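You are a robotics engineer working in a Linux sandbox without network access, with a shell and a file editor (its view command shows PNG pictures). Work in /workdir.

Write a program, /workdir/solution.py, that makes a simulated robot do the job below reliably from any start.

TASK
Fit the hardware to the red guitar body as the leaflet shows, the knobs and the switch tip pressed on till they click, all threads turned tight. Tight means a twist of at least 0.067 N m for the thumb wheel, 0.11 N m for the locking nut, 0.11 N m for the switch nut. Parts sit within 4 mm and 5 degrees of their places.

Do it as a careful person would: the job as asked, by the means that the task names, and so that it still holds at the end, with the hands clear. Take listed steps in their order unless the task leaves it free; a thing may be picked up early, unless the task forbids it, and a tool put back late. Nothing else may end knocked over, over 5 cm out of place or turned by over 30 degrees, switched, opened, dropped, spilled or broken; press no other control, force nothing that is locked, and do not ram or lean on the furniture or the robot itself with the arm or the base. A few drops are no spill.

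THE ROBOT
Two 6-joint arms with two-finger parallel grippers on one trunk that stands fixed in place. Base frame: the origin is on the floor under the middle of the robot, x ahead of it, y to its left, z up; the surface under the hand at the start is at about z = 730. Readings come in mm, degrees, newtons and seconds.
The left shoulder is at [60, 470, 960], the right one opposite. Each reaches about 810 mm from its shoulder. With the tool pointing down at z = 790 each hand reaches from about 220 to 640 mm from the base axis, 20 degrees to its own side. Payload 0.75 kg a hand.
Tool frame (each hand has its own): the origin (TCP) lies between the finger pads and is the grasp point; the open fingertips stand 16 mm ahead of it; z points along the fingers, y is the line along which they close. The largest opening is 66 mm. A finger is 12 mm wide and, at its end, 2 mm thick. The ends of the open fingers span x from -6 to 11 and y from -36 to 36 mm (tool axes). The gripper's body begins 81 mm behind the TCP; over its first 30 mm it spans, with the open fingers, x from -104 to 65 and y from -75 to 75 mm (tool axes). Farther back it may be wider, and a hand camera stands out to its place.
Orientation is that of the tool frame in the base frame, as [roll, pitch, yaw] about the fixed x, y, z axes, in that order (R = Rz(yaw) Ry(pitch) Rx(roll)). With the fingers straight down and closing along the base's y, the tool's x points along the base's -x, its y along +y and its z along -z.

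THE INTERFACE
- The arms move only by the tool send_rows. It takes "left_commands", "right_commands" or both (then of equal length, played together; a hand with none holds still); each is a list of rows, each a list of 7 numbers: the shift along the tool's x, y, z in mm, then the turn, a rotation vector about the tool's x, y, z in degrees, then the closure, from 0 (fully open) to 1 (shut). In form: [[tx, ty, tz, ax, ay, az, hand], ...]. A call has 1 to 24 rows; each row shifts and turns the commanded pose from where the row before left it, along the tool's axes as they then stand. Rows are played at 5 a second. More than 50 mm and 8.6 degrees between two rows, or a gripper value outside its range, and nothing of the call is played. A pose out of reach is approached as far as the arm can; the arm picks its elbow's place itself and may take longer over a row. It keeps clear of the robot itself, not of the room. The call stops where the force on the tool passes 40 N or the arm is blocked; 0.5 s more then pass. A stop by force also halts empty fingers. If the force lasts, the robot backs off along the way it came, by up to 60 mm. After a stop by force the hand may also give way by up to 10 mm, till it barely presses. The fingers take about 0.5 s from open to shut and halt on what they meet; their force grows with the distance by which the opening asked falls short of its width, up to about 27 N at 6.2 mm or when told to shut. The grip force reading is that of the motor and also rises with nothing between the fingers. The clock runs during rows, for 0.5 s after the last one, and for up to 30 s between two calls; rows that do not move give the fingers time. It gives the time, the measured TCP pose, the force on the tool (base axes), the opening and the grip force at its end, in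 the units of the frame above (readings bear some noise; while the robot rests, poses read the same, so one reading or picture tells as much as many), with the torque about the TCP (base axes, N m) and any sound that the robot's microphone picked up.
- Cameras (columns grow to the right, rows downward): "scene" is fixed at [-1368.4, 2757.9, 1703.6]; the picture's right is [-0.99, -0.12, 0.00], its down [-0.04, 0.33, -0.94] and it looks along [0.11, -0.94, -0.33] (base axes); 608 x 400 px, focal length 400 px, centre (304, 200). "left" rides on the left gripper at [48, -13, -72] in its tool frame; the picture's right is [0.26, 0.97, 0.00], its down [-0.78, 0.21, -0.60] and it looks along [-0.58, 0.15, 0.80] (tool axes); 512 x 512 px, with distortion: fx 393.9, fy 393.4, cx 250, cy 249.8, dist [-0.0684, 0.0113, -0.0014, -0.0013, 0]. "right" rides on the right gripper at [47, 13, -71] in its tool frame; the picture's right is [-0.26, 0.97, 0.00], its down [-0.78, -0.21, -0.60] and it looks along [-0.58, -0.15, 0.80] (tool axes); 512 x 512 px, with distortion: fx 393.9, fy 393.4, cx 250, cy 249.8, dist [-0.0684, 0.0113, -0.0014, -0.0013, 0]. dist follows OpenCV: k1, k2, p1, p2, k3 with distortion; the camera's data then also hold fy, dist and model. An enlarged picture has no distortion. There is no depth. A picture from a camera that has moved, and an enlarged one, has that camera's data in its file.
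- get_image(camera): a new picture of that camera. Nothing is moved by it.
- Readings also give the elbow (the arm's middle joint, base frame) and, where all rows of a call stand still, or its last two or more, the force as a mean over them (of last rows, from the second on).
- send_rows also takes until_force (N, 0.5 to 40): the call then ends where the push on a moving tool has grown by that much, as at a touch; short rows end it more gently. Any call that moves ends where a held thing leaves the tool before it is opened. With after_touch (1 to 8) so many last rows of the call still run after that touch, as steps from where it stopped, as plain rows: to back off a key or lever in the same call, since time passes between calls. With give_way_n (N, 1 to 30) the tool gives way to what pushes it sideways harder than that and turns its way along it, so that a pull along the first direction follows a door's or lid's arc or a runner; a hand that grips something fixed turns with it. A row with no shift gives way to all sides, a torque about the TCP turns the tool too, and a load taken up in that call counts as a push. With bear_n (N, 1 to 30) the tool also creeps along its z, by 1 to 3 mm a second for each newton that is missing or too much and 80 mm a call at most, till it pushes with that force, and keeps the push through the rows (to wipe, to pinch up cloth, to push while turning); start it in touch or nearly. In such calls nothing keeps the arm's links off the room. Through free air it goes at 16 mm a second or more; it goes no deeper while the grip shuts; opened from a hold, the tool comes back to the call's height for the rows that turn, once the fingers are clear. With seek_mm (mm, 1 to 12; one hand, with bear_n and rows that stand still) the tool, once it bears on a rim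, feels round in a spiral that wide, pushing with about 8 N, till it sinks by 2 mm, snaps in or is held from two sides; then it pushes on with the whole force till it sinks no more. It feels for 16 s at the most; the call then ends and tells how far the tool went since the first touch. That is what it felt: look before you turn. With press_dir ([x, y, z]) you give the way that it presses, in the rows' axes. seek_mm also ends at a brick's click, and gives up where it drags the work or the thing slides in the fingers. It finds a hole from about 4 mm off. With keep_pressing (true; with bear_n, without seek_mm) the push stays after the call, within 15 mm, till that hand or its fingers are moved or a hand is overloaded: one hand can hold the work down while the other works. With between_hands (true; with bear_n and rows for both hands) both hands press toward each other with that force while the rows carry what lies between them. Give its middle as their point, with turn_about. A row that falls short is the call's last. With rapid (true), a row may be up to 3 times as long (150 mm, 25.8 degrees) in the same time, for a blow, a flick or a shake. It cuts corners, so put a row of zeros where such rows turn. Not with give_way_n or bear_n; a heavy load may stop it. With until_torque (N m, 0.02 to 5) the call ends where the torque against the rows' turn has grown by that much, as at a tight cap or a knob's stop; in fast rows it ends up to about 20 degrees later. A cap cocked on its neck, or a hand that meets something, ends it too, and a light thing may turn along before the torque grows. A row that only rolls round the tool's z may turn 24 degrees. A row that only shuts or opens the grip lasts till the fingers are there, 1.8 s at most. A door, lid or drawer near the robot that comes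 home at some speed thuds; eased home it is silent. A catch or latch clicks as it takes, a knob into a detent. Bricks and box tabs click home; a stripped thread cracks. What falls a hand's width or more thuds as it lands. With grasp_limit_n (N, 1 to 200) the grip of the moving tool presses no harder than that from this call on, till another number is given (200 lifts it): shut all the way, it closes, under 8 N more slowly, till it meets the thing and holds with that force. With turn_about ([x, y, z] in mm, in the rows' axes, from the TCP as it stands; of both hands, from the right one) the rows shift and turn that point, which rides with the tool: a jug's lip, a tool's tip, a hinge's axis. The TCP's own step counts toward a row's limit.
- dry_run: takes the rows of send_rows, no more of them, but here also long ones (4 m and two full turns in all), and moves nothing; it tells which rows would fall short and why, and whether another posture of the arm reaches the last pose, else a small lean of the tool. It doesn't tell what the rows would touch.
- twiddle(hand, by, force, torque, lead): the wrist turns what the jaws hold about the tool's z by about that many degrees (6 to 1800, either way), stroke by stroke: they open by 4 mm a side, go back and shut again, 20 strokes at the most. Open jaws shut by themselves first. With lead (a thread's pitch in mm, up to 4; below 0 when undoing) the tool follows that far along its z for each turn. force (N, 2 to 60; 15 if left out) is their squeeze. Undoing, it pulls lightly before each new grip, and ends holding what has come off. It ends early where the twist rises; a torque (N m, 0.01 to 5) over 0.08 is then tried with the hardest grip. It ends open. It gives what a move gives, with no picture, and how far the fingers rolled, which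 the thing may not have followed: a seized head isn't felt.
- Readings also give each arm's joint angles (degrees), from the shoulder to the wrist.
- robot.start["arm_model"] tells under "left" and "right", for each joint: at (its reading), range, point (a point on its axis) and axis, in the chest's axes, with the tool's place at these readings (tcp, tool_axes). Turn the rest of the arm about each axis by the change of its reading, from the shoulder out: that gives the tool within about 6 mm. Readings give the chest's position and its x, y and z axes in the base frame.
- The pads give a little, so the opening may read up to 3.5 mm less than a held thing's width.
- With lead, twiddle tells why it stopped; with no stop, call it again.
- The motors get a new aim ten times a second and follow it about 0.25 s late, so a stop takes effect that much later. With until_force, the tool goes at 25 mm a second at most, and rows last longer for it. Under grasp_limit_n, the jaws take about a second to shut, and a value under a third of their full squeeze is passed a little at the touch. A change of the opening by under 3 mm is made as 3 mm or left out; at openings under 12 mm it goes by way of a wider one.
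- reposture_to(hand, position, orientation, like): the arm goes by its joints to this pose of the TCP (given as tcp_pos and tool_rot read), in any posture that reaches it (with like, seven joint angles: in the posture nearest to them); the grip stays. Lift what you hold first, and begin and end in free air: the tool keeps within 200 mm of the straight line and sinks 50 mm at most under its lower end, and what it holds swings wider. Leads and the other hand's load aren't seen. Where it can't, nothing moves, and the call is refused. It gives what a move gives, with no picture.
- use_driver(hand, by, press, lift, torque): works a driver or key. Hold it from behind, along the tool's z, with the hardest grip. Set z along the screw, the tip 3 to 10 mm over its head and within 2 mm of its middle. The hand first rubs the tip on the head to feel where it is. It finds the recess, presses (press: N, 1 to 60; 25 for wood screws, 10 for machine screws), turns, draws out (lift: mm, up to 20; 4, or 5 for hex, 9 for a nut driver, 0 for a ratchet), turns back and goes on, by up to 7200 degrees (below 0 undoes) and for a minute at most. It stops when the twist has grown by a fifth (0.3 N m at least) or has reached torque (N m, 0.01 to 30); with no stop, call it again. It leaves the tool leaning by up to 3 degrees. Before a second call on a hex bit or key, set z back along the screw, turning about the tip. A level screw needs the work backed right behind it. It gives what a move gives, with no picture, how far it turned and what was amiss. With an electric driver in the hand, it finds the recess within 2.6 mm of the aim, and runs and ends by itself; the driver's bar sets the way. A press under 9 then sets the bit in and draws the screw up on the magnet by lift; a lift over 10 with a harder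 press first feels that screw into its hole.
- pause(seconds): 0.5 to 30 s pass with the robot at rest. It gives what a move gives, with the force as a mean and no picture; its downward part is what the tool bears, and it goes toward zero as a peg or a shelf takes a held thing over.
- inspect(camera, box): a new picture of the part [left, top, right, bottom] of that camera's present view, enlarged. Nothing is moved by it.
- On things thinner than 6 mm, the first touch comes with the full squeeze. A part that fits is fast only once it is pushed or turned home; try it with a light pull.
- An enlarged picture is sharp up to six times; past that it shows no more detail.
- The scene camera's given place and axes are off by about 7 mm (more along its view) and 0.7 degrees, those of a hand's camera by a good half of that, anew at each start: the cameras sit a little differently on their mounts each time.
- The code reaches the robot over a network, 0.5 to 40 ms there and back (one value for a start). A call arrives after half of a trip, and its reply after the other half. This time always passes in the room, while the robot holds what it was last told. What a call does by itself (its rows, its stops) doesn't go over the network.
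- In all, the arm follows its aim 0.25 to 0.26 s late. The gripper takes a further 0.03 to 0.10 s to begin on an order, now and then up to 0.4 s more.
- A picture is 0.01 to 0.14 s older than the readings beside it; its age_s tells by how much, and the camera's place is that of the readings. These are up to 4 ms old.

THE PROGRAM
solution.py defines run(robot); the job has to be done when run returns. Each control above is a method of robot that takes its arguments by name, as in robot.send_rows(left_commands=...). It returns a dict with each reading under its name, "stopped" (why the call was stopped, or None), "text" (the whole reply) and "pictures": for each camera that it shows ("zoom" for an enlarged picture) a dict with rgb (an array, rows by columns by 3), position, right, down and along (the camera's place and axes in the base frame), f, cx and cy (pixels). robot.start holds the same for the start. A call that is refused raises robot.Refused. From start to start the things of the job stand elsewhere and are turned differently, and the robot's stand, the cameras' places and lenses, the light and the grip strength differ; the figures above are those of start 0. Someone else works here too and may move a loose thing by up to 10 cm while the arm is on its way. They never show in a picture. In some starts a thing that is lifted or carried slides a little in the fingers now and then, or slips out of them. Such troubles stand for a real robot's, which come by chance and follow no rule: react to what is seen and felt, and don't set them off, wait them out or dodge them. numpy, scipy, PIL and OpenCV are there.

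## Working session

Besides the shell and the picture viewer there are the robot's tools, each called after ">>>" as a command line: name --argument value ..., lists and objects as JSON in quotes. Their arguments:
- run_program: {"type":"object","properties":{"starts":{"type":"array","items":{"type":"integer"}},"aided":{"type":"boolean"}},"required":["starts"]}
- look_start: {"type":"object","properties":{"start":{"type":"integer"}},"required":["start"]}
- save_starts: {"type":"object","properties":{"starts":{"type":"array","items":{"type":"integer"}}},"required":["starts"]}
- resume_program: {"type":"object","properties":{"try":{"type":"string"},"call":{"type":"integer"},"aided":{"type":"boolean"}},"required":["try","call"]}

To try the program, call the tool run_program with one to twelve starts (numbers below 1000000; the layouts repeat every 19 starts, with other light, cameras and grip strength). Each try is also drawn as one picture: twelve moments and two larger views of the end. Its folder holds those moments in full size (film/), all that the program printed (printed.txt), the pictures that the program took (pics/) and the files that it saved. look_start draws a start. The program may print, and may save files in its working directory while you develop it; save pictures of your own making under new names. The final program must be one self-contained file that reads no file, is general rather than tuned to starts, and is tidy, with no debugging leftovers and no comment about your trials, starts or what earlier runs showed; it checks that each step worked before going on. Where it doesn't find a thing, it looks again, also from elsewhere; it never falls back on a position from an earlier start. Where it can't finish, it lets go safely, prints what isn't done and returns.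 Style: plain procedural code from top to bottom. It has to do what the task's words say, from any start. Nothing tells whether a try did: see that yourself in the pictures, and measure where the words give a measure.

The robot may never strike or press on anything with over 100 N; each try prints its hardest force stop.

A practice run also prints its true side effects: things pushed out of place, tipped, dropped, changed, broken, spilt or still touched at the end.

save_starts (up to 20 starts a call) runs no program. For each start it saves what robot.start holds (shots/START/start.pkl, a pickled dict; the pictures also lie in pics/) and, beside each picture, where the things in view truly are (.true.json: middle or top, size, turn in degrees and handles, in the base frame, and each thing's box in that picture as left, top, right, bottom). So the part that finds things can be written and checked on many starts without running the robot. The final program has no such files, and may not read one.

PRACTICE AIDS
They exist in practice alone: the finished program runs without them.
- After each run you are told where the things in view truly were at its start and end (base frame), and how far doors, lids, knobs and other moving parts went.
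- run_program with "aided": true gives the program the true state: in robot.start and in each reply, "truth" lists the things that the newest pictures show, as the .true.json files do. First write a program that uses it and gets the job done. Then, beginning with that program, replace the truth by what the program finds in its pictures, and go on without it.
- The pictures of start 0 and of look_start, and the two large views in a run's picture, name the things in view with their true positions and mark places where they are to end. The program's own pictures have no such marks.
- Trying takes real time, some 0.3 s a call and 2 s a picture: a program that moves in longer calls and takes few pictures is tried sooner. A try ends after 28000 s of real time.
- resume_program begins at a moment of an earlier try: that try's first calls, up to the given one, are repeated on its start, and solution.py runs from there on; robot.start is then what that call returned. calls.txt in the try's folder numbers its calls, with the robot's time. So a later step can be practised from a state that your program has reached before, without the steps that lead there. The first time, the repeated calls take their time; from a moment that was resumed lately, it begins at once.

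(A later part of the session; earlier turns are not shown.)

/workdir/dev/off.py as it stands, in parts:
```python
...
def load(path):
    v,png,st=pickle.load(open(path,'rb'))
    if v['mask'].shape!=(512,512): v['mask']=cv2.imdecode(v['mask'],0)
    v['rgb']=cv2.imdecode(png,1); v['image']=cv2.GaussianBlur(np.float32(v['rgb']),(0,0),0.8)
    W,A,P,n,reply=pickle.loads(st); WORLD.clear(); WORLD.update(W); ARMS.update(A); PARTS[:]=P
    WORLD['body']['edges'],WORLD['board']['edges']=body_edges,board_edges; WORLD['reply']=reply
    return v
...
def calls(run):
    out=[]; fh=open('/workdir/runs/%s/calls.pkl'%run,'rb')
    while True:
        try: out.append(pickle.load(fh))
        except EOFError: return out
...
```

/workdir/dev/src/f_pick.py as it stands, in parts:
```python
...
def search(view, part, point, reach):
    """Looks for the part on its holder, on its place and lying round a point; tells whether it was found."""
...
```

```bash
cd /workdir/dev; cat src/g_fit.py src/h_job.py src/z_dev.py; cat x24.py
```

```text
# ------------------------------------------------------------------ setting parts down

def place_of(part, height):
    return WORLD["body"]["pose"] @ raised(part["place"], height)


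def carrying(hand, part, pose):
    """The tool pose that has the held part at the pose; a round part may face any way."""
    if is_round(part):
        pose = pose @ level(0, 0, 0, facing(hand, pose[:3, 3]) - heading(pose))
    return pose @ inv(part["in_tool"])


def held_height(hand, part):
    return (inv(WORLD["body"]["pose"]) @ tool_pose(hand) @ part["in_tool"])[2, 3]


def push_down(hand, depth, force=6.0):
    """Goes down in short steps until the tool is held up or has come that far."""
    arm, start = ARMS[hand], tool_pose(hand)[2, 3]
    free, sent = WORLD["reply"][hand + "_wrist_force"][2], 0.0
    while True:
        step = min(2.5, max(depth - (start - tool_pose(hand)[2, 3]), 1.0))
        sent += step
        done = play({hand: line(arm["aim"], raised(arm["aim"], -step), 1.3)})
        gone, push = start - tool_pose(hand)[2, 3], WORLD["reply"][hand + "_wrist_force"][2] - free
        if not done or gone > depth - 0.5 or push > force or sent - gone > 9:
            return gone


def let_go(hand, part):
    kind = KINDS[part["kind"]]
    ease(hand)
    ARMS[hand]["holds"] = None
    set_opening(hand, kind["size"][1] + kind.get("room", 12), grasp_limit_n=200)
    rise(hand, 45)


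def sees_body(hand):
    """Takes a close look past the held part; if that doesn't show the body, the other hand seeks it."""
    view = look(hand)
    check_hold(view, ARMS[hand]["holds"])
    if refit(view, "body"):
        return True
    find_again(OTHER[hand], "body")
    park(OTHER[hand])
    return False


def put_down(hand, part, turn):
    """Lays the held part on the body's tail, turned so far from the body's x; tells whether it lies there."""
    def over(height):
        return carrying(hand, part, WORLD["body"]["pose"] @ level(*TAIL, height, turn))

    for _ in range(2):
        travel(hand, within_reach(hand, over(35)))
        if not ARMS[hand]["holds"] or sees_body(hand):
            break
    if ARMS[hand]["holds"]:
        travel(hand, over(6))
        push_down(hand, held_height(hand, part) + 0.5, 4)
    if not ARMS[hand]["holds"]:
        return False
    pose = tool_pose(hand) @ part["in_tool"]
    part["pose"] = levelled(pose, support(pose[:3, 3]))
    let_go(hand, part)
    return True


def fetch(part):
    """Tells whether the right hand has got the part.  What lies beyond its reach, the left hand lays on the body's tail."""
    hand = "right" if part["pose"][1, 3] < -100 or plan_grasp("right", part)[1] < 25 else "left"
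    slanting = plan_grasp(hand, part)[1] > 15
    park(OTHER[hand])
    if pick(hand, part):
        if hand == "right":
            return True
        part["seen"] = put_down(hand, part, -60 if slanting else 45)
    elif part["slot"]:
        find_again("right", "board")
    return False


def gone_down(hand, part):
    """Tells whether the held part is on its seat; a long one may have caught at one end and tipped."""
    kind = KINDS[part["kind"]]
    if is_round(part):
        return held_height(hand, part) < (kind["entry"] + kind["rest"]) / 2
    view = look(hand)
    check_hold(view, part)
    miss = difference(place_of(part, kind["rest"]), view["tool"] @ part["in_tool"])
    return miss[5] < 3 and abs(miss[1]) < 3.5


def seat(hand, part):
    """Sets the held part on its place; tells whether it has gone down as far as it should."""
    kind, arm, WORLD["clicks"] = KINDS[part["kind"]], ARMS[hand], 0
    travel(hand, within_reach(hand, carrying(hand, part, place_of(part, kind["entry"] + 60))))
    if arm["holds"]:
        sees_body(hand)
    for along, across in ((0, 0), (0, 0), (1, 0), (-1, 0), (0, 1), (0, -1), (2, 0), (-2, 0)):
        if not arm["holds"]:
            return False
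        travel(hand, within_reach(hand, carrying(hand, part, place_of(part, kind["entry"] + 28))))
        view = look(hand)
        if not check_hold(view, part):
            return False
        refit(view, "body")
        offset = spin([0, 0, outward(hand, view["tool"][:3, 3])]) @ [0.9 * along, 0.9 * across, 0]
        lower(hand, shifted(carrying(hand, part, place_of(part, kind["entry"] + 8)), offset))
        settle(hand, shifted(carrying(hand, part, place_of(part, kind["entry"] + 3)), offset), 0.6)
        if not arm["holds"]:
            return False
        push_down(hand, held_height(hand, part) - kind["rest"] + kind.get("beyond", 3))
        if arm["holds"] and gone_down(hand, part):
            return True
        rise(hand, 25)
    return False


# ------------------------------------------------------------------ making parts fast

def regrip(hand, part, height, angle, pad):
    """Lets go of a threaded part, turns the wrist back to the angle and takes hold again."""
    kind = KINDS[part["kind"]]
    ease(hand)
    set_opening(hand, kind["size"][1] + 11)
    roll(hand, angle - read_joints(hand)[5])
    goal = place_of(part, height + kind["grip"])
    goal = goal @ level(0, 0, 0, heading(inv(goal) @ tool_pose(hand))) @ frame(np.diag([1, -1, -1]), [-pad, 0, FINGER_END])
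    if (np.abs(difference(goal, tool_pose(hand))) > [3, 3, 3, 1.8, 2.5, 1.8]).any():
        settle(hand, goal, 1.1)
        ease(hand)
    set_opening(hand, 0, grasp_limit_n=kind["squeeze"])


def run_down(hand, part):
    """Turns the held part down its thread; tells whether it has come to the stop."""
    kind, turned, stalls = KINDS[part["kind"]], 0.0, 0
    if tool_pose(hand)[2, 2] > -0.995:
        regrip(hand, part, kind["rest"], read_joints(hand)[5], 1.0)
    while turned < kind["run"] + 900 and gripping(hand, part):
        start = read_joints(hand)[5]
        fast = np.clip(kind["run"] - 100 - turned, 0, 150 - start)
        free = (fast < 1 or roll(hand, fast, until_torque=0.1)) and roll(hand, 150 - start - fast, 9, until_torque=0.04)
        turned += max(read_joints(hand)[5] - start, 30)
        stalls = 0 if free or read_joints(hand)[5] - start > 90 else stalls + 1
        if not free and (turned > kind["run"] - 100 or stalls > 3):
            return True
        regrip(hand, part, np.interp(turned, [0, kind["run"]], [kind["rest"], kind["home"]]), -150, 1.0)
    return False


def pull_tight(hand, part):
    """Turns on until the twist asked for is felt, then a little more, so that it stays."""
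    kind = KINDS[part["kind"]]
    for _ in range(8):
        regrip(hand, part, kind["home"], -25, 2.5)
        felt = not roll(hand, 50, 3, until_torque=kind["twist"])
        if felt:
            break
    for _ in range(kind["strokes"]):
        regrip(hand, part, kind["home"], -25, 2.5)
        roll(hand, 40, 5)
    return felt


def bear_down(hand, force, depth):
    """Pushes down harder and harder, until a click, that force or that depth."""
    start = tool_pose(hand)[2, 3]
    for _ in range(30):
        if (WORLD["clicks"] or WORLD["reply"][hand + "_wrist_force"][2] > force
                or start - tool_pose(hand)[2, 3] > depth or not play({hand: [raised(ARMS[hand]["aim"], -2)]})):
            return


def press_from_above(hand, part):
    kind = KINDS[part["kind"]]
    top = place_of(part, kind["rest"] + kind["size"][2] + 4)[:3, 3]
    pose = pointing(top, facing(hand, top), 0, FINGER_END) @ level(-3.3, 0, 0)
    ARMS[hand]["opening"] = 0
    travel(hand, raised(pose, 10))
    settle(hand, pose, 0.8)
    bear_down(hand, 33, kind["rest"] - kind["home"] + 7)
    ease(hand)
    rise(hand, 40)


def fasten(hand, part):
    """Screws or presses the seated part home and lets go; tells whether that was felt or heard."""
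    kind, fast = KINDS[part["kind"]], True
    ARMS[hand]["holds"] = None
    if "twist" in kind:
        fast = run_down(hand, part) and pull_tight(hand, part)
    if "clicks" in kind:
        bear_down(hand, 24, held_height(hand, part) - kind["home"] + 2.5)
    let_go(hand, part)
    if "clicks" in kind:
        for _ in range(2):
            if not WORLD["clicks"]:
                press_from_above(hand, part)
        fast = WORLD["clicks"] > 0
    return fast


def in_place(hand, part):
    """Tells whether a picture shows the part at home, and notes where a part with play has come to lie."""
    kind = KINDS[part["kind"]]
    ARMS[hand]["opening"] = FULL_OPENING
    for swing, distance in ((0, 170), (45, 190), (-45, 190), (0, 230)):
        point = place_of(part, kind["home"] + kind["size"][2] / 2)[:3, 3]
        travel(hand, viewpoint(hand, point, distance, outward(hand, point) + swing - 10))
        view = look(hand)
        refit(view, "body")
        home = place_of(part, kind["home"])
        pose, share = fit_part(view, part, [home], [1.5, 1.5, 2, 2, 2, 3])
        if share > 0.55 and (np.abs(difference(home, pose)) < [4, 4, 4, 2.5, 2.5, 3.2]).all():
            pose, share = fit_part(view, part, [home], [0.1, 0.1, 2, 2, 2, 0.1])
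            if share > 0.55 and "play" in kind:
                step = np.clip(difference(home, pose), -kind["play"], kind["play"]) * [0, 0, 1, 1, 1, 0]
                for other in PARTS:
                    if other["spot"] == part["spot"]:
                        other["place"] = nudge(other["place"], step)
            return True
    return False


# ------------------------------------------------------------------ the job

def begin(robot):
    """Sets up what is known at the start; the poses only tell where to look first."""
    start = robot.start
    WORLD.clear()
    WORLD.update(robot=robot, reply=start, chest=np.array(start["chest position"], float),
                 sightings=[], stands=[], clicks=0)
    for name, edges, pose in (("body", body_edges, level(550, 0, BODY_Z)), ("board", board_edges, level(520, -425, BOARD_Z))):
        WORLD[name] = {"edges": edges, "pose": pose, "z": pose[2, 3], "tilt": 0.15, "stand": None}
    PARTS[:] = [{"kind": kind, "spot": spot, "place": level(*spot, 0), "holder": slot, "slot": slot,
                 "pose": level(440 if "pickup" in kind else 640, 300, BENCH_Z),
                 "seen": slot is not None, "fitted": False, "felt": []}
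                for kind, spot, slot in STEPS]
    for hand in HANDS:
        picture = start["pictures"][hand]
        axes = Rotation.from_matrix(np.array([picture["right"], picture["down"], picture["along"]]).T).as_matrix()
        ARMS[hand] = {"model": start["arm_model"][hand], "errors": np.zeros(len(ERROR_SPREAD)),
                      "mount": inv(read_pose(hand)) @ frame(axes, picture["position"]),
                      "aim": read_pose(hand), "lag": np.zeros(6), "opening": FULL_OPENING, "holds": None}


def prepare():
    """Calibrates the cameras and the arms, and draws the body within reach; tells whether all that worked."""
    if not (all(calibrate_camera(hand) for hand in HANDS)
            and all(survey(name, name) or survey(name, name) for name in ("board", "body")) and draw_body_near()):
        return False
    survey("body", "body near")
    return True


def install(part):
    """Fetches, seats and fastens one part; tells whether it is fast in its place.

    After any mishap it looks where the part is and goes on from there.
    """
    kind, tried, WORLD["clicks"] = KINDS[part["kind"]], False, 0
    for _ in range(14):
        if not part["seen"] and not find_part(part):
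            return False
        part["pose"], part["seen"] = whereabouts(part), False
        x, y, z = (inv(place_of(part, 0)) @ part["pose"])[:3, 3]
        if ("twist" in kind or "clicks" in kind) and np.hypot(x, y) < 3 and z < (kind["entry"] + kind["rest"]) / 2:
            seated = take_hold("right", part, kind.get("squeeze", 200))
            if seated:
                push_down("right", 3)
        else:
            seated, tried = fetch(part) and seat("right", part), False
        if seated:
            if fasten("right", part) and ("clicks" in kind or in_place("right", part) or tried):
                return True
            part["pose"], tried = place_of(part, 0), True
        elif ARMS["right"]["holds"]:
            part["seen"] = put_down("right", part, 45)
    return False


def finish():
    for hand in HANDS:
        if ARMS[hand]["holds"]:
            put_down(hand, ARMS[hand]["holds"], 45)
        ARMS[hand]["opening"] = FULL_OPENING
        park(hand)


def run(robot):
    begin(robot)
    try:
        if prepare():
            for part in PARTS:
                part["fitted"] = install(part)
                if not part["fitted"]:
                    break
        else:
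            print("The body and the parts board could not be found and brought within reach.")
    except robot.Refused as refusal:
        print("A move was refused:", refusal)
        for hand in HANDS:
            forget_aim(hand)
    finish()
    missing = [part["kind"] for part in PARTS if not part["fitted"]]
    print("Not done: " + ", ".join(missing) if missing else "All parts are fitted.")


# ================================================================== development only
import pickle, os, sys, time, traceback
np.set_printoptions(precision=2, suppress=True, linewidth=220)
DEV = {"n": 0, "k": 0, "log": None, "part": None, "depth": 0}
def dlog(*a):
    if DEV["log"] is None: DEV["log"] = open("dev.txt", "w")
    print(*a, file=DEV["log"]); DEV["log"].flush()
class Spy:
    def __init__(self, robot): self.r = robot; self.start = robot.start; self.Refused = robot.Refused
    def __getattr__(self, name):
        def f(**kw):
            r = getattr(self.r, name)(**kw); DEV["n"] += 1
            if "time_s" in r and "right_tcp_pos" in r:
                with open("calls.pkl", "ab") as fh: pickle.dump((DEV["n"], name, kw, {k: v for k, v in r.items() if k not in ("pictures", "truth")}), fh)
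                hs = [h for h in HANDS if h + "_commands" in kw or kw.get("hand") == h] or ["right"]
                ex = {k: v for k, v in r.items() if not (k.startswith(("left_", "right_", "chest")) or k in ("text", "pictures", "truth", "stopped", "time_s", "stops so far") or k.startswith("stopped") or "allow a turn" in k)}
                odd = ex or (r["stopped"] and "until_torque" not in kw)
                dlog("%s%d %.0fs" % ("!" if odd else "#", DEV["n"], r["time_s"]), name if name != "send_rows" else "", {k: v for k, v in kw.items() if "commands" not in k} or "",
                     *["%s %s F%s Mz%s o%s/%s" % (h[0], r[h + "_tcp_pos"], r[h + "_wrist_force"], r[h + "_moment"][2], r[h + "_opening"], r[h + "_finger_force"]) for h in hs], r["stopped"] or "", ex or "")
            if "pictures" in r and name == "get_image": DEV["rgb"] = r["pictures"][kw["camera"]]["rgb"]
            if "truth" in r: DEV["truth"] = r["truth"]
            return r
        return f
_look, _fit, _begin, _push_down, _check_hold, _run = look, fit, begin, push_down, check_hold, run
def begin(robot): _begin(Spy(robot))
def truths():
    ts = DEV.get("truth") or []; return ts["things"] if isinstance(ts, dict) else ts
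def look(*a, **k):
    DEV["truth"] = None; v = _look(*a, **k); v["id"] = DEV["n"]
    pickle.dump(({**{k: x for k, x in v.items() if k not in ("image", "mask")}, "mask": cv2.imencode(".png", v["mask"])[1], "truth": truths()}, cv2.imencode(".jpg", DEV["rgb"], [1, 96, cv2.IMWRITE_JPEG_SAMPLING_FACTOR, cv2.IMWRITE_JPEG_SAMPLING_FACTOR_444])[1], state()), open("v%04d.pkl" % DEV["n"], "wb"))
    if DEV["part"]: dlog("  T%d" % DEV["n"], *["%s y%s t%s |" % (t["centre"], t.get("yaw"), t.get("tilt")) for t in truths() if t["name"].endswith(DEV["part"]["kind"])])
    return v
def fit(view, model, guess, spread, *a):
    f = _fit(view, model, guess, spread, *a)
    dlog("    f%04d" % view.get("id", 0), model.__name__[:-6], f["count"], "%.2f" % f["share"], difference(guess, f["pose"]), f["pose"][:3, 3], "%.1f" % heading(f["pose"]))
    return f
def push_down(hand, *a):
    p = ARMS[hand]["holds"]
    if p: show("over", inv(place_of(p, 0)) @ tool_pose(hand) @ p["in_tool"])
    r = _push_down(hand, *a)
    if p: show("down", inv(place_of(p, 0)) @ tool_pose(hand) @ p["in_tool"])
    return r
def check_hold(view, part):
    r = _check_hold(view, part); show("in tool", part["in_tool"]); return r
def traced(name):
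    f = globals()[name]
    def g(*a, **k):
        if name == "install": DEV["part"] = a[0]; checkpoint("i%d" % [p is a[0] for p in PARTS].index(True))
        t = time.process_time(); n = DEV["n"]; r = f(*a, **k)
        dlog("=", name, *[x["kind"] if isinstance(x, dict) else x for x in a if isinstance(x, (str, dict))], "->", r, "calls %d-%d" % (n, DEV["n"]), "t=%.0f" % WORLD["reply"]["time_s"], "cpu %.1f" % (time.process_time() - t))
        if name in ("survey", "find_again"): T = WORLD[a[-1].split()[0]]["pose"]; dlog("      ", T[:3, 3], "%.1f" % heading(T), T[:2, 2] * 57.3, len(WORLD["stands"]))
        return r
    globals()[name] = g
for _n in "calibrate_camera survey find_again draw_body_near find_part pick put_down seat run_down pull_tight press_from_above fasten in_place install".split(): traced(_n)
def state():
    W = {k: v for k, v in WORLD.items() if k not in ("robot", "reply")}
    for k in ("body", "board"): W[k] = {a: b for a, b in W[k].items() if a != "edges"}
    return pickle.dumps((W, ARMS, PARTS, DEV["n"], {k: v for k, v in WORLD["reply"].items() if k not in ("pictures", "truth")}))
def checkpoint(name):
    open("ck_%s.pkl" % name, "wb").write(state()); dlog("== checkpoint", name, DEV["n"])
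def restore(robot, blob):
    W, A, P, n, reply = pickle.loads(blob); WORLD.clear(); WORLD.update(W); ARMS.update(A); PARTS[:] = P; DEV["n"] = n
    WORLD["body"]["edges"], WORLD["board"]["edges"] = body_edges, board_edges
    WORLD["robot"], WORLD["reply"] = Spy(robot), reply
def zoom(hand, point, half, name):
    v = {"camera": tool_pose(hand) @ ARMS[hand]["mount"], "f": 394, "fy": 394, "cx": 250, "cy": 250, "dist": [0] * 5}
    u = np.clip(project(v, v["camera"], np.asarray(point, float)), half, 511 - half).astype(int)
    p = WORLD["robot"].inspect(camera=hand, box=[int(x) for x in (u[0] - half, u[1] - half, u[0] + half, u[1] + half)])["pictures"]["zoom"]
    cv2.imwrite(name + ".png", p["rgb"][:, :, ::-1])
def show(tag, T): dlog("      ", tag, T[:3, 3], T[:3, 2] * 57.3)
def watch(point, hand="left", dist=240, lean=38):
    P = viewpoint(hand, np.asarray(point, float), dist, outward(hand, point), lean)
    glide(hand, [within_reach(hand, raised(P, 60)), P])
VAR=[0]
def lower(hand, pose, before=(), rise=24.0, **options):
    v=VAR[0]
    side = spin([0, 0, outward(hand, pose[:3, 3])]) @ [7*(v>0), 4, 0]
    top = within_reach(hand, shifted(raised(pose, rise), side), 601)
    off = (top-pose)[:3,3]
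    p = {0:99,1:1,2:2}[v]
    return glide(hand, [*before, top, *(shifted(pose, off*[s**p,s**p,s]) for s in (0.65, 0.35, 0.15, 0.04, 0))], **options)
def run(robot):
    begin(robot)
    for spot in ((500,-650,762),(360,-650,760),(600,-640,764),(300,-180,835),(400,-200,850)):
        P=pointing(spot,outward("right",spot))
        for v in (0,1,2):
            VAR[0]=v
            travel("right",raised(P,50)); m=[]
            for k in range(6):
                lower("right",P); d=difference(P,tool_pose("right")); m.append(d[3:])
            m=np.array(m); dlog("STROKE",spot,v,norm(m[:,:2],axis=1).round(1),np.abs(m[:,2]).round(1))
    VAR[0]=1
    prepare()
    for i in (8,11):
        PARTS[i]["fitted"]=install(PARTS[i])
    checkpoint("tip")
    part=PARTS[16]; part["pose"]=whereabouts(part)
    if fetch(part) and seat("right",part):
        checkpoint("seated")
        bear_down("right",24,9)
        for a in (20,20,-60,-20):
            if WORLD["clicks"]: break
            roll("right",a,5); dlog("rolled",a)
        let_go("right",part); in_place("right",part)
```

```bash
cd /workdir/dev; cat seg.sh; cat ed.py; ls ../runs/050_start14 | grep -v '^v[0-9]'; grep -n "^= \|checkpoint" ../runs/050_start14/dev.txt | tail -30
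```

```text
#!/bin/bash
# seg.sh run from to [keep-fits]: the log between two call numbers
awk -v a=$2 -v b=$3 '/^[#!][0-9]+ /{n=substr($1,2)+0} /^  T[0-9]+/{n=substr($1,2)+0} n>=a&&n<=b' /workdir/runs/$1/dev.txt | { if [ -z "$4" ]; then grep -v "^    f\|^  T"; else cat; fi; } | sed "s/'grasp_limit_n'/g/; s/'until_torque'/ut/; s/stopped in row/row/; s/(right hand): //; s/ Mz[-0-9.]*//; s/  */ /g; s/, / /g" | cut -c1-${W:-110}
def sub(f,a,b,n=1):
    f='/workdir/dev/src/'+f; s=open(f).read(); assert s.count(a)>=1,(f,a); open(f,'w').write(s.replace(a,b) if n==0 else s.replace(a,b,n))
def fn(f,name,new):
    """replace a whole top-level function"""
    import re
    f='/workdir/dev/src/'+f; s=open(f).read(); m=re.search(r'^def %s\(.*?(?=\n\n\n|\Z)'%name,s,re.S|re.M); assert m,name
    tail='\n' if m.end()==len(s) else ''
    open(f,'w').write(s[:m.start()]+new.strip('\n')+tail+s[m.end():])
calls.pkl
calls.txt
ck_i0.pkl
ck_i1.pkl
ck_i10.pkl
ck_i11.pkl
ck_i12.pkl
ck_i13.pkl
ck_i14.pkl
ck_i15.pkl
ck_i16.pkl
ck_i2.pkl
ck_i3.pkl
ck_i4.pkl
ck_i5.pkl
ck_i6.pkl
ck_i7.pkl
ck_i8.pkl
ck_i9.pkl
dev.txt
film
film.png
pics
printed.txt
solution.py
1802:= seat right tone knob -> True calls 1082-1097 t=1729 cpu 0.4
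1810:= fasten right tone knob -> True calls 1097-1104 t=1736 cpu 0.0
1811:= install tone knob -> True calls 1072-1104 t=1736 cpu 0.9
1812:== checkpoint i15 1104
1837:= pick right tone knob -> True calls 1104-1115 t=1752 cpu 0.5
1881:= seat right tone knob -> True calls 1115-1145 t=1801 cpu 0.7
1890:= fasten right tone knob -> True calls 1145-1153 t=1808 cpu 0.0
1891:= install tone knob -> True calls 1104-1153 t=1808 cpu 1.3
1892:== checkpoint i16 1153
1922:= pick right switch tip -> True calls 1153-1169 t=1834 cpu 0.4
1955:= seat right switch tip -> True calls 1169-1188 t=1864 cpu 0.6
1976:= press_from_above right switch tip -> None calls 1195-1208 t=1885 cpu 0.1
1990:= press_from_above right switch tip -> None calls 1208-1221 t=1898 cpu 0.1
1991:= fasten right switch tip -> False calls 1188-1221 t=1898 cpu 0.2
2034:= find_part switch tip -> True calls 1221-1231 t=1918 cpu 1.3
2059:= pick right switch tip -> True calls 1231-1243 t=1934 cpu 0.3
2083:= seat right switch tip -> True calls 1243-1258 t=1958 cpu 0.4
2106:= press_from_above right switch tip -> None calls 1266-1280 t=1981 cpu 0.1
2126:= press_from_above right switch tip -> None calls 1280-1299 t=2007 cpu 0.2
2127:= fasten right switch tip -> False calls 1258-1299 t=2007 cpu 0.4
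2174:= find_part switch tip -> True calls 1299-1309 t=2026 cpu 1.5
2184:= pick right switch tip -> False calls 1309-1312 t=2032 cpu 0.1
2227:= find_part switch tip -> True calls 1312-1322 t=2052 cpu 1.3
2252:= pick right switch tip -> True calls 1322-1334 t=2068 cpu 0.3
2293:= seat right switch tip -> True calls 1334-1360 t=2101 cpu 0.6
2312:= press_from_above right switch tip -> None calls 1366-1378 t=2122 cpu 0.1
2327:= press_from_above right switch tip -> None calls 1378-1392 t=2141 cpu 0.1
2328:= fasten right switch tip -> False calls 1360-1392 t=2141 cpu 0.3
2372:= find_part switch tip -> False calls 1392-1402 t=2160 cpu 1.4
2373:= install switch tip -> False calls 1153-1402 t=2160 cpu 9.0
```

```bash
cd /workdir/dev; cat summ.py; cat t14.py; cat o18.py; ls /workdir /workdir/start0 /workdir/start0/pics; ls /workdir/pics | head -50
```

```text
import sys,glob,re
short={'thumb wheel':'whl','bridge':'brg','tailpiece':'tail','locking nut':'lnut','open-coil pickup':'opu','covered pickup':'cpu','switch washer':'wsh','pickup ring':'ring','switch nut':'snut','volume knob':'vol','tone knob':'tone','switch tip':'tip'}
for d in sorted(glob.glob('../runs/%s*'%sys.argv[1])):
    out=[]; ev=[]; i=0
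    for l in open(d+'/dev.txt'):
        if l.startswith('== checkpoint i'): i=int(l.split()[2][1:])
        if l.startswith('!'):
            n=l.split()[0][1:]
            t='F' if 'passed its limit' in l else 'B' if 'blocked' in l else 'SLIP' if 'left the tool' in l else 'R' if 'out of reach' in l else None
            m=re.search(r"'heard': '([^']*)'",l)
            if m and m.group(1)!='snap': t=(t or '')+'<'+m.group(1)+'>'
            if t is None and not m: t='?'
            if t: ev.append(t+n)
        m=re.match(r'= (\w+) (.*?) ?-> (\w+) calls (\d+)-(\d+)',l)
        if m:
            f,a,r,c0,c1=m.groups()
            if f=='install':
                if ev or r!='True': out.append('%d:%s%s[%s]'%(i,short[a],'' if r=='True' else ' FAIL',' '.join(ev[:16])+(' +%d'%(len(ev)-16) if len(ev)>16 else '')))
                ev=[]
            elif f=='draw_body_near' and r=='True':
                if ev: out.append('prep[%s]'%' '.join(ev))
                ev=[]
            elif r=='False' or (f=='find_again' and 'checkpoint' and i>0) or f=='press_from_above' or (f=='find_part' and i not in (2,3,6,7)): ev.append('%s%s%s'%({'find_again':'again','press_from_above':'press','find_part':'find'}.get(f,f),'-' if r=='False' else '+',c1))
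    print(d[8:],' '.join(out),ev or '')
import glob,re,sys,collections
import numpy as np
R=collections.defaultdict(list)
for d in sorted(glob.glob('../runs/%s*'%sys.argv[1])):
    L=[]
    for l in open(d+'/dev.txt'):
        m=re.match(r'\s+(over|down) \[(.*?)\]',l)
        if m: L.append(np.array(m.group(2).split(),float))
        m=re.match(r'= (\w+) \w+ (.*?) -> (\w+)',l)
        if m:
            if m.group(1)=='seat' and L:
                R[m.group(2)].append((d[-2:].strip('t'),L[::2],L[1::2],m.group(3)))
            L=[]
for k,v in R.items():
    print(k,'tries',[len(x[1]) for x in v])
    print('   ok z',' '.join('%.1f'%x[2][-1][2] for x in v if x[3]=='True'),'| missed z',' '.join('%.1f'%p[2] for x in v if x[3]=='True' for p in x[2][:-1]))
    ok=np.array([x[2][-1][:2] for x in v if x[3]=='True']); ov=np.array([x[1][0][:2] for x in v]); print('   first over',ov.mean(0).round(2),ov.std(0).round(2),'end',ok.mean(0).round(2),ok.std(0).round(2))
from off import *
import sys
ims=[]
for a in sys.argv[1:]:
    run,ns=a.split(':')
    for n in ns.split(','):
        v=load('../runs/%s/v%04d.pkl'%(run,int(n)))
        u=project(v,v['camera'],apply(WORLD['body']['pose'],[*SWITCH,28])).astype(int); u=np.clip(u,64,448)
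        im=cv2.resize(v['rgb'][u[1]-64:u[1]+64,u[0]-64:u[0]+64,::-1],None,fx=3,fy=3,interpolation=cv2.INTER_CUBIC); cv2.putText(im,'%s %s'%(run,n),(4,14),0,.5,(255,0,255),1); ims.append(im)
grid(ims,min(4,len(ims)))
/workdir:
__pycache__
dev
pics
runs
shots
solution.py
start0

/workdir/start0:
pics

/workdir/start0/pics:
000_left.json
000_left.png
000_right.json
000_right.png
000_scene.json
000_scene.png
all_left.png
all_right.png
leaf1.png
m1.png
m2.png
```

```bash
cd /workdir/dev; W=130 ./seg.sh 050_start14 1169 1221; python3 - <<'E'
import pickle
f=open('../runs/050_start14/calls.pkl','rb')
while True:
    try: n,name,kw,r=pickle.load(f)
    except EOFError: break
    if n in (1192,1193,1194,1206): print(n,r['text'][:900],'\n')
E
```

```text
 in tool [ 6.35 0.2 24.52] [ 1.01 0.03 -57.29]
= pick right switch tip -> True calls 1153-1169 t=1834 cpu 0.4
#1170 1838s r [304.5 -168.2 898.2] F[-0.4 -0.6 1.8] o9.3/33.2 
 in tool [ 6.46 0.17 24.52] [ 0.6 0.03 -57.3 ]
#1172 1841s r [306.3 -161.5 859.8] F[0.7 0.4 3.4] o9.3/33.3 
 in tool [ 6.42 0.23 24.52] [ 0.51 0.04 -57.3 ]
#1174 1843s r [307.0 -161.9 838.6] F[0.6 0.5 2.4] o9.3/32.7 
#1175 1845s r [306.1 -160.5 834.2] F[0.0 0.7 3.2] o9.3/33.3 
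#1176 1847s r [306.8 -161.5 834.9] F[0.1 1.2 3.7] o9.3/32.9 
 over [ 0.28 0.29 30.51] [-0.06 -0.03 57.3 ]
#1177 1848s r [307.2 -161.5 833.2] F[0.8 0.3 6.7] o9.3/33.1 
#1178 1849s r [307.4 -161.3 833.1] F[0.4 -1.2 11.4] o9.6/33.3 
 down [ 0.89 0.48 28.66] [-0.21 -0.17 57.3 ]
#1179 1851s r [306.5 -161.0 857.7] F[-0.6 0.9 -5.8] o9.3/32.8 
#1180 1854s r [305.2 -161.0 860.0] F[-0.4 0.6 3.2] o9.3/33.2 
 in tool [ 6.71 0.15 24.52] [ -0.71 0.03 -57.3 ]
#1182 1856s r [306.9 -161.6 841.4] F[0.9 0.4 2.7] o9.3/33.1 
#1183 1858s r [306.2 -163.0 834.0] F[-0.1 0.3 2.8] o9.3/32.5 
#1184 1860s r [306.8 -162.7 834.3] F[1.5 1.6 2.8] o9.3/32.9 
 over [-0.19 -0.44 29.77] [ 0.04 -0.13 57.3 ]
#1185 1861s r [306.7 -162.5 832.9] F[-0.8 -0.2 6.5] o9.3/32.3 
#1186 1862s r [306.6 -162.4 830.7] F[-0.7 -0.4 7.2] o9.3/32.9 
#1187 1863s r [306.7 -162.5 829.0] F[-0.5 -0.1 6.8] o9.3/32.9 
#1188 1864s r [307.0 -162.5 827.7] F[-1.0 -1.4 10.0] o9.3/33.3 
 down [-0.25 -0.05 23.15] [ 0.06 -0.31 57.3 ]
= seat right switch tip -> True calls 1169-1188 t=1864 cpu 0.6
#1189 1865s r [307.4 -162.0 827.2] F[-1.6 -0.6 13.6] o9.3/33.1 
#1190 1865s r [307.6 -161.8 826.9] F[-2.9 -2.7 17.8] o9.6/33.0 
#1191 1866s r [307.8 -161.5 826.5] F[-3.5 -3.7 23.9] o9.6/33.1 
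#1192 1867s r [307.9 -161.4 826.4] F[-4.8 -6.5 24.5] o9.6/33.4 
#1193 1868s r [307.5 -161.7 826.8] F[-3.1 -3.4 0.1] o9.6/32.9 
#1194 1868s {g: 200} r [308.3 -160.9 827.1] F[0.0 1.0 0.1] o22.4/0.1 
#1195 1871s r [306.0 -160.8 871.6] F[0.6 0.6 -5.7] o22.4/0.1 
#1196 1873s r [303.9 -163.8 851.7] F[1.3 1.4 3.3] o0.0/26.0 
#1197 1875s r [304.8 -163.8 840.6] F[0.2 1.9 3.1] o0.0/26.3 
#1198 1876s r [305.1 -163.6 839.1] F[1.4 0.9 3.6] o0.0/25.4 
#1199 1876s r [304.2 -164.2 837.3] F[0.2 1.1 3.7] o0.0/26.5 
#1200 1877s r [304.5 -163.8 837.1] F[0.6 0.2 8.5] o0.0/25.7 
#1201 1878s r [305.5 -162.8 837.0] F[-0.2 0.4 11.3] o0.0/25.5 
#1202 1879s r [305.8 -162.4 836.9] F[-0.1 -0.8 16.9] o0.0/25.6 
#1203 1880s r [306.1 -162.2 836.7] F[-2.5 -3.3 19.7] o0.0/25.6 
#1204 1880s r [306.4 -161.9 836.6] F[-3.3 -4.1 27.2] o0.0/26.2 
#1205 1881s r [306.5 -161.8 836.5] F[-4.4 -5.3 33.0] o0.0/25.7 
#1206 1882s r [306.6 -161.7 836.4] F[-5.2 -7.8 37.1] o0.0/25.9 
#1207 1882s r [306.1 -162.3 837.1] F[-1.0 -2.9 6.6] o0.0/25.9 
#1208 1885s r [304.4 -164.7 876.6] F[0.4 -0.1 -4.9] o0.0/25.8 
= press_from_above right switch tip -> None calls 1195-1208 t=1885 cpu 0.1
#1209 1887s r [304.3 -161.5 850.9] F[-0.2 1.7 3.8] o0.0/26.1 
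#1210 1889s r [303.9 -163.9 841.5] F[0.7 0.7 3.1] o0.0/25.1 
#1211 1890s r [303.9 -163.7 838.3] F[1.1 -0.4 2.0] o0.0/25.8 
#1212 1890s r [304.0 -163.6 837.5] F[0.9 0.9 3.8] o0.0/25.8 
#1213 1891s r [304.4 -163.2 837.0] F[0.3 0.2 8.7] o0.0/25.7 
#1214 1892s r [305.2 -162.4 837.1] F[-0.1 0.0 10.5] o0.0/26.1 
#1215 1892s r [305.4 -162.1 836.8] F[-2.5 -1.8 13.8] o0.0/25.4 
#1216 1893s r [305.6 -161.9 836.5] F[-4.2 -4.9 19.3] o0.0/25.5 
#1217 1894s r [305.9 -161.5 836.3] F[-4.1 -4.7 24.4] o0.0/25.5 
#1218 1895s r [306.0 -161.4 836.2] F[-5.2 -7.5 29.2] o0.0/25.6 
#1219 1896s r [306.3 -161.2 836.3] F[-4.6 -6.3 35.1] o0.0/25.8 
#1220 1896s r [306.4 -160.8 837.9] F[-3.6 -4.1 1.1] o0.0/25.7 
#1221 1898s r [304.1 -162.3 876.9] F[0.5 0.3 -4.9] o0.0/25.4 
= press_from_above right switch tip -> None calls 1208-1221 t=1898 cpu 0.1
= fasten right switch tip -> False calls 1188-1221 t=1898 cpu 0.2
1192 time_s: 1866.8
left_tcp_pos: [280.6, 339.8, 926.8]
left_tool_rot: [179.7, -2.2, 179.2]
left_wrist_force: [0.0, 0.9, 0.6]
left_moment: [-0.01, 0.03, 0.02]
left_opening: 50.2
left_finger_force: 0.1
left_joint angles: [29.9, -11.7, 0.0, 129.4, 1.0, 64.4, 28.6]
left_elbow: [58.0, 471.1, 1266.0]
right_tcp_pos: [307.9, -161.4, 826.4]
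right_tool_rot: [177.1, 4.7, -132.9]
right_wrist_force: [-4.8, -6.5, 24.5]
right_moment: [-0.44, 0.26, 0.07]
right_opening: 9.6
right_finger_force: 33.4
right_joint angles: [49.9, 19.1, 0.0, 112.5, 3.9, 43.7, 0.0]
right_elbow: [158.8, -351.9, 1224.2]
right joints allow a turn about the tool's z of: [170.0, -170.0]
chest position: [-0.3, -0.2, 959.8]
chest axes: [[1.0, 0.0, 0.0004], [0.0, 1.0, 0.0], [-0.0004, 0.0, 1.0]] 

1193 time_s: 1867.5
left_tcp_pos: [280.5, 339.8, 926.8]
left_tool_rot: [179.7, -2.2, 179.2]
left_wrist_force: [0.2, 0.2, 0.3]
left_moment: [0.0, 0.01, -0.05]
left_opening: 50.2
left_finger_force: 0.1
left_joint angles: [29.9, -11.7, 0.0, 129.4, 1.0, 64.4, 28.6]
left_elbow: [58.0, 471.1, 1266.0]
right_tcp_pos: [307.5, -161.7, 826.8]
right_tool_rot: [177.2, 4.6, -132.9]
right_wrist_force: [-3.1, -3.4, 0.1]
right_moment: [0.16, -0.14, 0.04]
right_opening: 9.6
right_finger_force: 32.9
right_joint angles: [49.9, 19.0, 0.0, 112.4, 3.7, 43.9, 0.1]
right_elbow: [158.8, -351.9, 1224.2]
right joints allow a turn about the tool's z of: [170.0, -170.0]
chest position: [-0.0, -0.2, 959.8]
chest axes: [[1.0, 0.0, 0.0], [0.0, 1.0, 0.0], [0.0, 0.0, 1.0]] 

1194 time_s: 1868.5
left_tcp_pos: [280.6, 339.8, 926.8]
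left_tool_rot: [179.7, -2.2, 179.2]
left_wrist_force: [-0.2, 0.3, -1.0]
left_mean force: [-0.14, -0.02, -0.17]
left_moment: [-0.03, -0.04, -0.03]
left_opening: 50.2
left_finger_force: 0.0
left_joint angles: [29.9, -11.7, 0.0, 129.4, 1.0, 64.4, 28.6]
left_elbow: [58.0, 471.1, 1266.0]
right_tcp_pos: [308.3, -160.9, 827.1]
right_tool_rot: [177.2, 4.9, -132.9]
right_wrist_force: [0.0, 1.0, 0.1]
right_mean force: [-0.93, -1.05, -0.05]
right_moment: [-0.15, 0.09, 0.01]
right_opening: 22.4
right_finger_force: 0.1
right_joint angles: [50.0, 19.0, 0.0, 112.4, 3.7, 43.7, 0.1]
right_elbow: [158.8, -351.9, 1224.2]
right joints allow a turn about the tool's z of: [170.0, -170.0]
chest position: [-0.0, -0.2, 959.8]
chest axes: [[1.0, 0.0, 0.0], [0.0, 1.0, 0.0], [0.0, 0.0, 1.0]] 

1206 time_s: 1881.7
left_tcp_pos: [280.6, 339.8, 926.8]
left_tool_rot: [179.7, -2.2, 179.2]
left_wrist_force: [-0.1, -0.9, 0.7]
left_moment: [0.03, -0.05, -0.01]
left_opening: 50.2
left_finger_force: 0.0
left_joint angles: [29.9, -11.7, 0.0, 129.4, 1.0, 64.4, 28.6]
left_elbow: [58.0, 471.1, 1266.0]
right_tcp_pos: [306.6, -161.7, 836.4]
right_tool_rot: [176.6, 3.4, -132.9]
right_wrist_force: [-5.2, -7.8, 37.1]
right_moment: [-0.58, 0.42, 0.09]
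right_opening: 0.0
right_finger_force: 25.9
right_joint angles: [49.7, 18.3, 0.0, 111.2, 4.5, 47.2, -0.5]
right_elbow: [158.0, -355.1, 1226.0]
right joints allow a turn about the tool's z of: [170.0, -170.0]
chest position: [-0.5, -0.3, 959.8]
chest axes: [[1.0, 0.0, 0.0006], [0.0, 1.0, 0.0001], [-0.0006, -0.0001, 1.0]] 
```

```bash
cd /workdir/dev; python3 o18.py 050_start14:1172,1174,1223,1229,1231,1301,1309,1394 2>&1 | tail -3; ls ../runs/050_start14/v1[123]*.pkl | tail -40 | xargs -n1 basename | tr '\n' ' '
```

```text
    v,png,st=pickle.load(open(path,'rb'))
                         ~~~~^^^^^^^^^^^
FileNotFoundError: [Errno 2] No such file or directory: '../runs/050_start14/v1172.pkl'
v1133.pkl v1156.pkl v1158.pkl v1165.pkl v1169.pkl v1171.pkl v1173.pkl v1181.pkl v1223.pkl v1225.pkl v1227.pkl v1229.pkl v1231.pkl v1233.pkl v1235.pkl v1239.pkl v1243.pkl v1245.pkl v1247.pkl v1301.pkl v1303.pkl v1305.pkl v1307.pkl v1309.pkl v1311.pkl v1314.pkl v1316.pkl v1318.pkl v1320.pkl v1322.pkl v1324.pkl v1326.pkl v1330.pkl v1334.pkl v1336.pkl v1338.pkl v1349.pkl v1394.pkl v1396.pkl v1398.pkl 
```

```bash
cd /workdir/dev; python3 o18.py 050_start14:1171,1173,1181,1233,1235,1239,1243,1247 2>&1 | tail -3; python3 - <<'E'
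import json
t=json.load(open('/workdir/shots/0/pics/000_right.true.json')) if False else None
import glob
print(glob.glob('/workdir/shots/*')[:3]); 
E
grep -n "T12[234]" ../runs/050_start14/dev.txt | head -20; cat ../runs/050_start14/printed.txt
```

```text
['/workdir/shots/3', '/workdir/shots/8', '/workdir/shots/5']
212:  T123 [397.0, -39.0, 860.0] y-53.0 t1 |
1993:  T1223 [307.0, -173.0, 809.0] y-34.0 t1 |
2003:  T1225 [307.0, -173.0, 809.0] y-34.0 t1 |
2011:  T1227 [307.0, -173.0, 809.0] y-34.0 t1 |
2017:  T1229 [307.0, -173.0, 809.0] y-34.0 t1 |
2026:  T1231 [307.0, -173.0, 809.0] y-34.0 t1 |
2036:  T1233 [307.0, -173.0, 809.0] y-34.0 t1 |
2044:  T1235 [307.0, -173.0, 809.0] y-34.0 t1 |
2050:  T1239 [307.0, -173.0, 809.0] y-34.0 t1 |
2056:  T1243 [306.0, -174.0, 842.0] y-34.0 t4 |
2061:  T1245 [306.0, -172.0, 874.0] y-33.0 t4 |
2066:  T1247 [306.0, -172.0, 842.0] y-33.0 t4 |
Not done: switch tip
```

View /workdir/pics/m1.png

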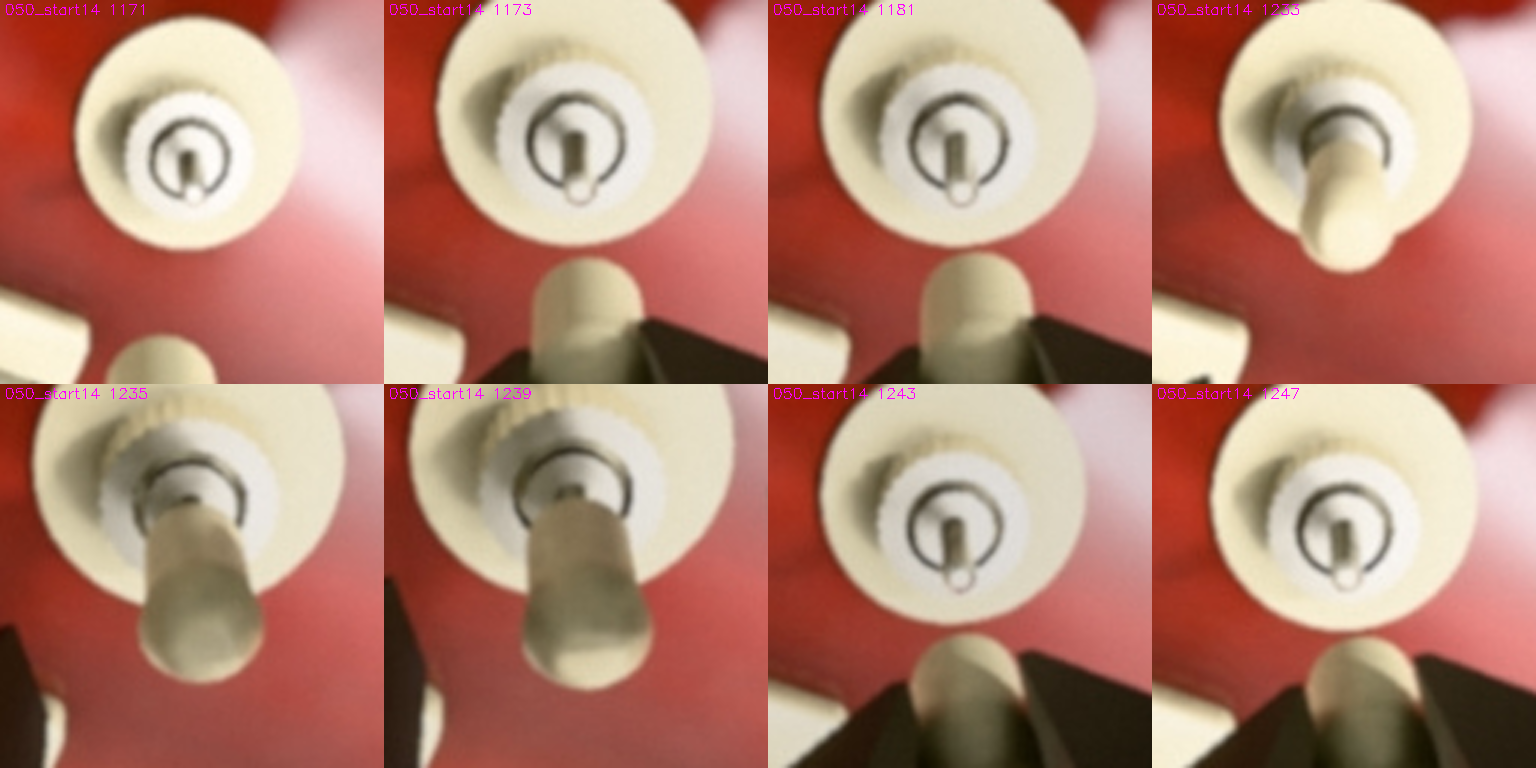

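View /workdir/pics/leaf1.png

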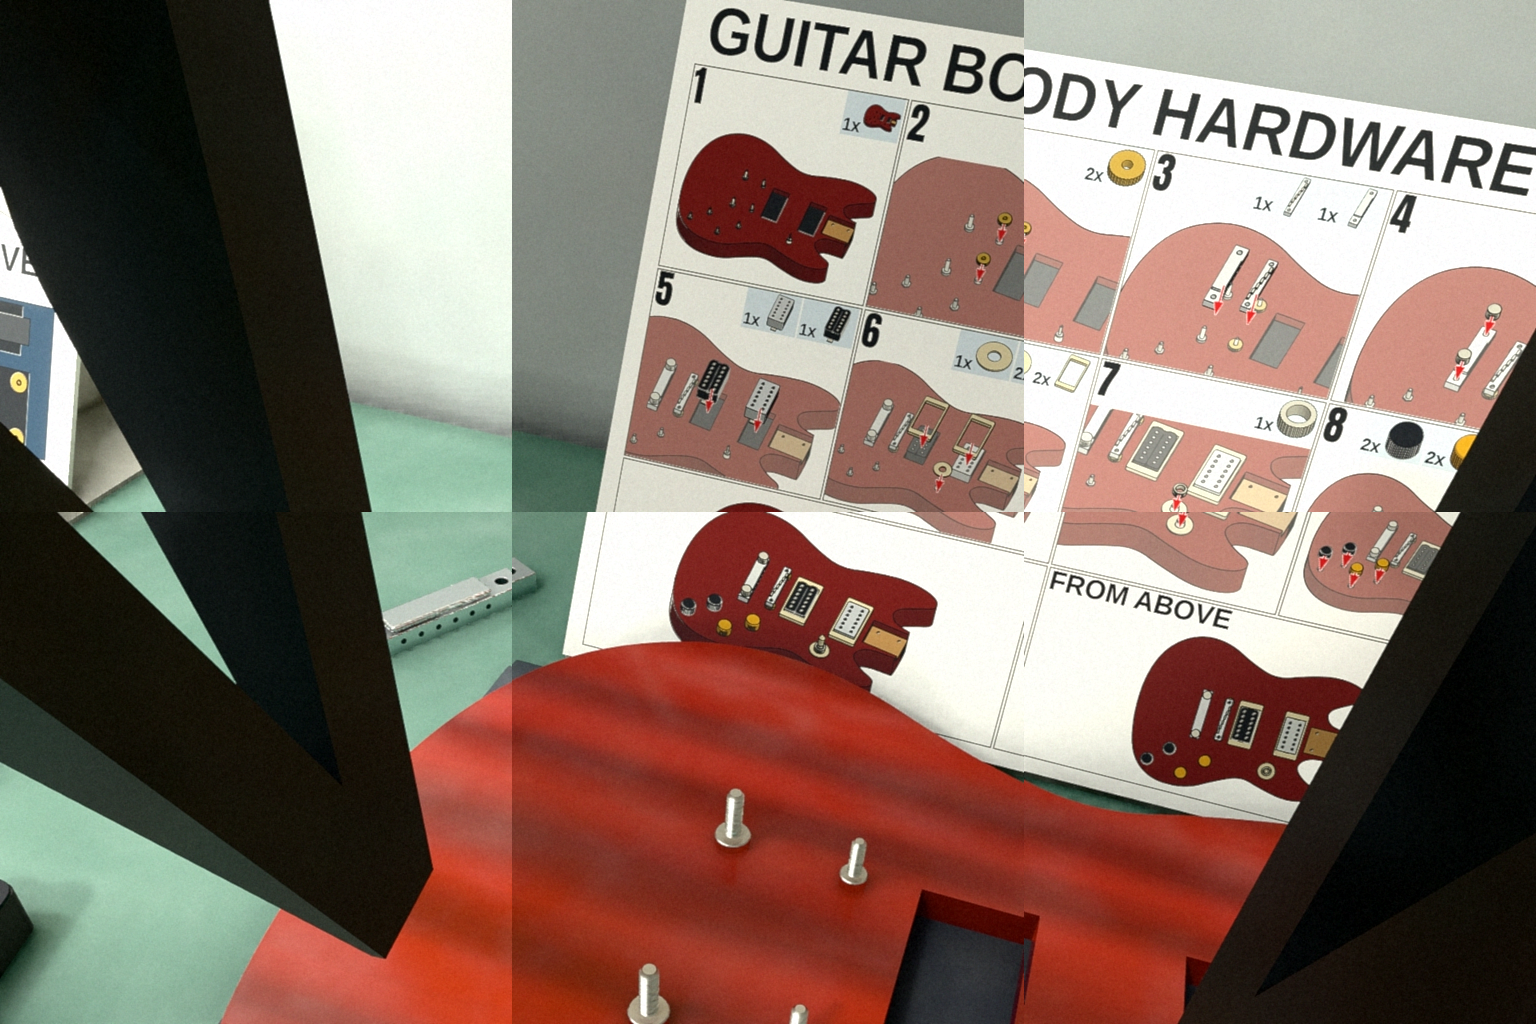

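```bash
cd /workdir/dev; cat > t19.py <<'E'
import glob,re,sys,pickle
import numpy as np
kind=sys.argv[2] if len(sys.argv)>2 else 'switch tip'
for d in sorted(glob.glob('../runs/%s*'%sys.argv[1])):
    L=open(d+'/dev.txt').read().split('\n')
    for i,l in enumerate(L):
        if l.startswith('= seat right '+kind+' -> True'):
            down=float(re.search(r'\[(.*?)\]',L[i-1]).group(1).split()[2]) if 'down' in L[i-1] else np.nan
            j=i-1
            while 'over' not in L[j]: j-=1
            k=i+1
            while not L[k].startswith('=') and 'grasp_limit' not in L[k]: k+=1
            pts=[]
            for m in L[j-1:k]:
                g=re.match(r'[#!]\d+ .*r \[(.*?)\] F\[(.*?)\]',m)
                if g: pts.append((eval(g.group(1))[2],eval(g.group(2))[2],'snap' in m, m is L[i-2]))
            z0=[p[0] for p in pts if p[3]]
            z0=z0[0] if z0 else pts[0][0]
            print(d[8:],' '.join('%.1f/%.0f%s'%(p[0]-z0+down,p[1],'*' if p[2] else '') for p in pts))
E
python3 t19.py 050; python3 t19.py 051; python3 t19.py 050_start14 "volume knob"; python3 t19.py 050_start14 "tone knob"
```

```text
050_start0 30.6/3 28.2/3 26.0/3 24.1/5 22.3/7 20.5/7 19.4/10 18.3/14 15.1/8* 15.5/-4
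050_start1 30.4/3 27.2/2 26.7/9 24.6/5 23.1/8 21.0/9 20.6/14 20.0/18 16.7/14 15.7/14 14.1/15 9.4/9* 9.1/-4
050_start10 30.6/3 28.3/3 25.3/5 23.9/5 21.4/7 20.6/9 19.6/14 16.5/8* 16.4/-4
050_start11 30.0/2 26.6/3 25.4/4 23.9/6 21.9/8 20.9/11 20.4/13 17.2/9 15.8/9* 15.7/-1
050_start12 30.2/8 30.1/9 29.5/11 28.4/12 26.6/12 25.2/11 23.6/11 21.9/10 19.4/10 18.5/13 17.1/14 16.0/13 12.5/10 12.5/-3
050_start14 29.7/3 28.3/6 26.1/7 24.4/7 23.1/10 22.6/14 22.3/18 21.9/24 21.8/24 22.2/0
050_start14 31.9/3 29.9/3 27.8/7 24.7/7 23.3/10 23.0/15 22.8/18 22.6/21 22.5/24 21.7/26 22.1/1
050_start14 30.3/10 30.2/11 29.7/11 28.8/13 27.5/13 25.8/14 21.8/10 19.8/10 18.6/10 17.0/11 14.5/11 10.3/7 11.3/1
050_start15 30.3/3 27.3/4 25.6/6 23.9/8 22.5/10 22.2/14 21.7/16 20.9/18 20.0/19 18.5/18 14.9/13 11.5/9* 11.5/-5
050_start17 30.6/3 28.0/3 26.6/4 25.0/6 22.3/9 21.1/12 20.3/13 20.0/16 19.7/20 17.1/17 15.7/19 10.9/14* 10.8/-1
050_start18 29.3/3 26.6/3 25.3/4 23.5/7 21.8/8 20.8/11 18.5/9 16.0/9* 16.0/-4
050_start2 30.4/3 27.9/3 25.6/4 24.3/5 22.3/7 20.7/5 19.5/9 18.9/12 15.4/8* 15.0/-3
050_start3 29.7/3 27.7/2 25.7/6 24.5/6 22.7/8 21.6/12 21.0/13 17.2/9* 17.0/-4
050_start6 29.8/3 27.9/4 25.4/4 24.1/4 21.9/7 20.7/10 20.0/13 17.5/8 14.9/9* 14.8/-2
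051_start12 31.1/3 28.9/3 26.3/5 24.3/5 23.0/7 21.5/10
051_start15 30.6/4 28.8/4 26.1/3 24.2/4 22.6/8 20.7/9 20.2/9 19.6/11
050_start14 18.5/3 16.5/3 12.7/3 11.3/2 8.9/3 6.8/3 4.7/6 4.6/10 4.5/14 4.4/17 3.5/21* 3.7/0
050_start14 17.9/3 15.7/3 13.3/3 11.3/2 8.9/2 7.0/3 4.4/6 4.3/9 4.2/12 4.2/15 4.1/20 3.1/23* 3.4/1
050_start14 18.2/4 15.7/3 15.0/5 12.2/2 10.3/3 7.4/3 5.2/3 3.9/5 3.7/11 3.6/12 3.6/14 3.4/16 2.3/18* 2.6/-1
050_start14 18.7/2 16.8/2 14.0/3 11.5/3 9.6/3 7.3/2 4.2/3 2.6/10 2.6/10 2.6/12 2.5/14 2.4/16 1.4/18* 1.7/-3
```

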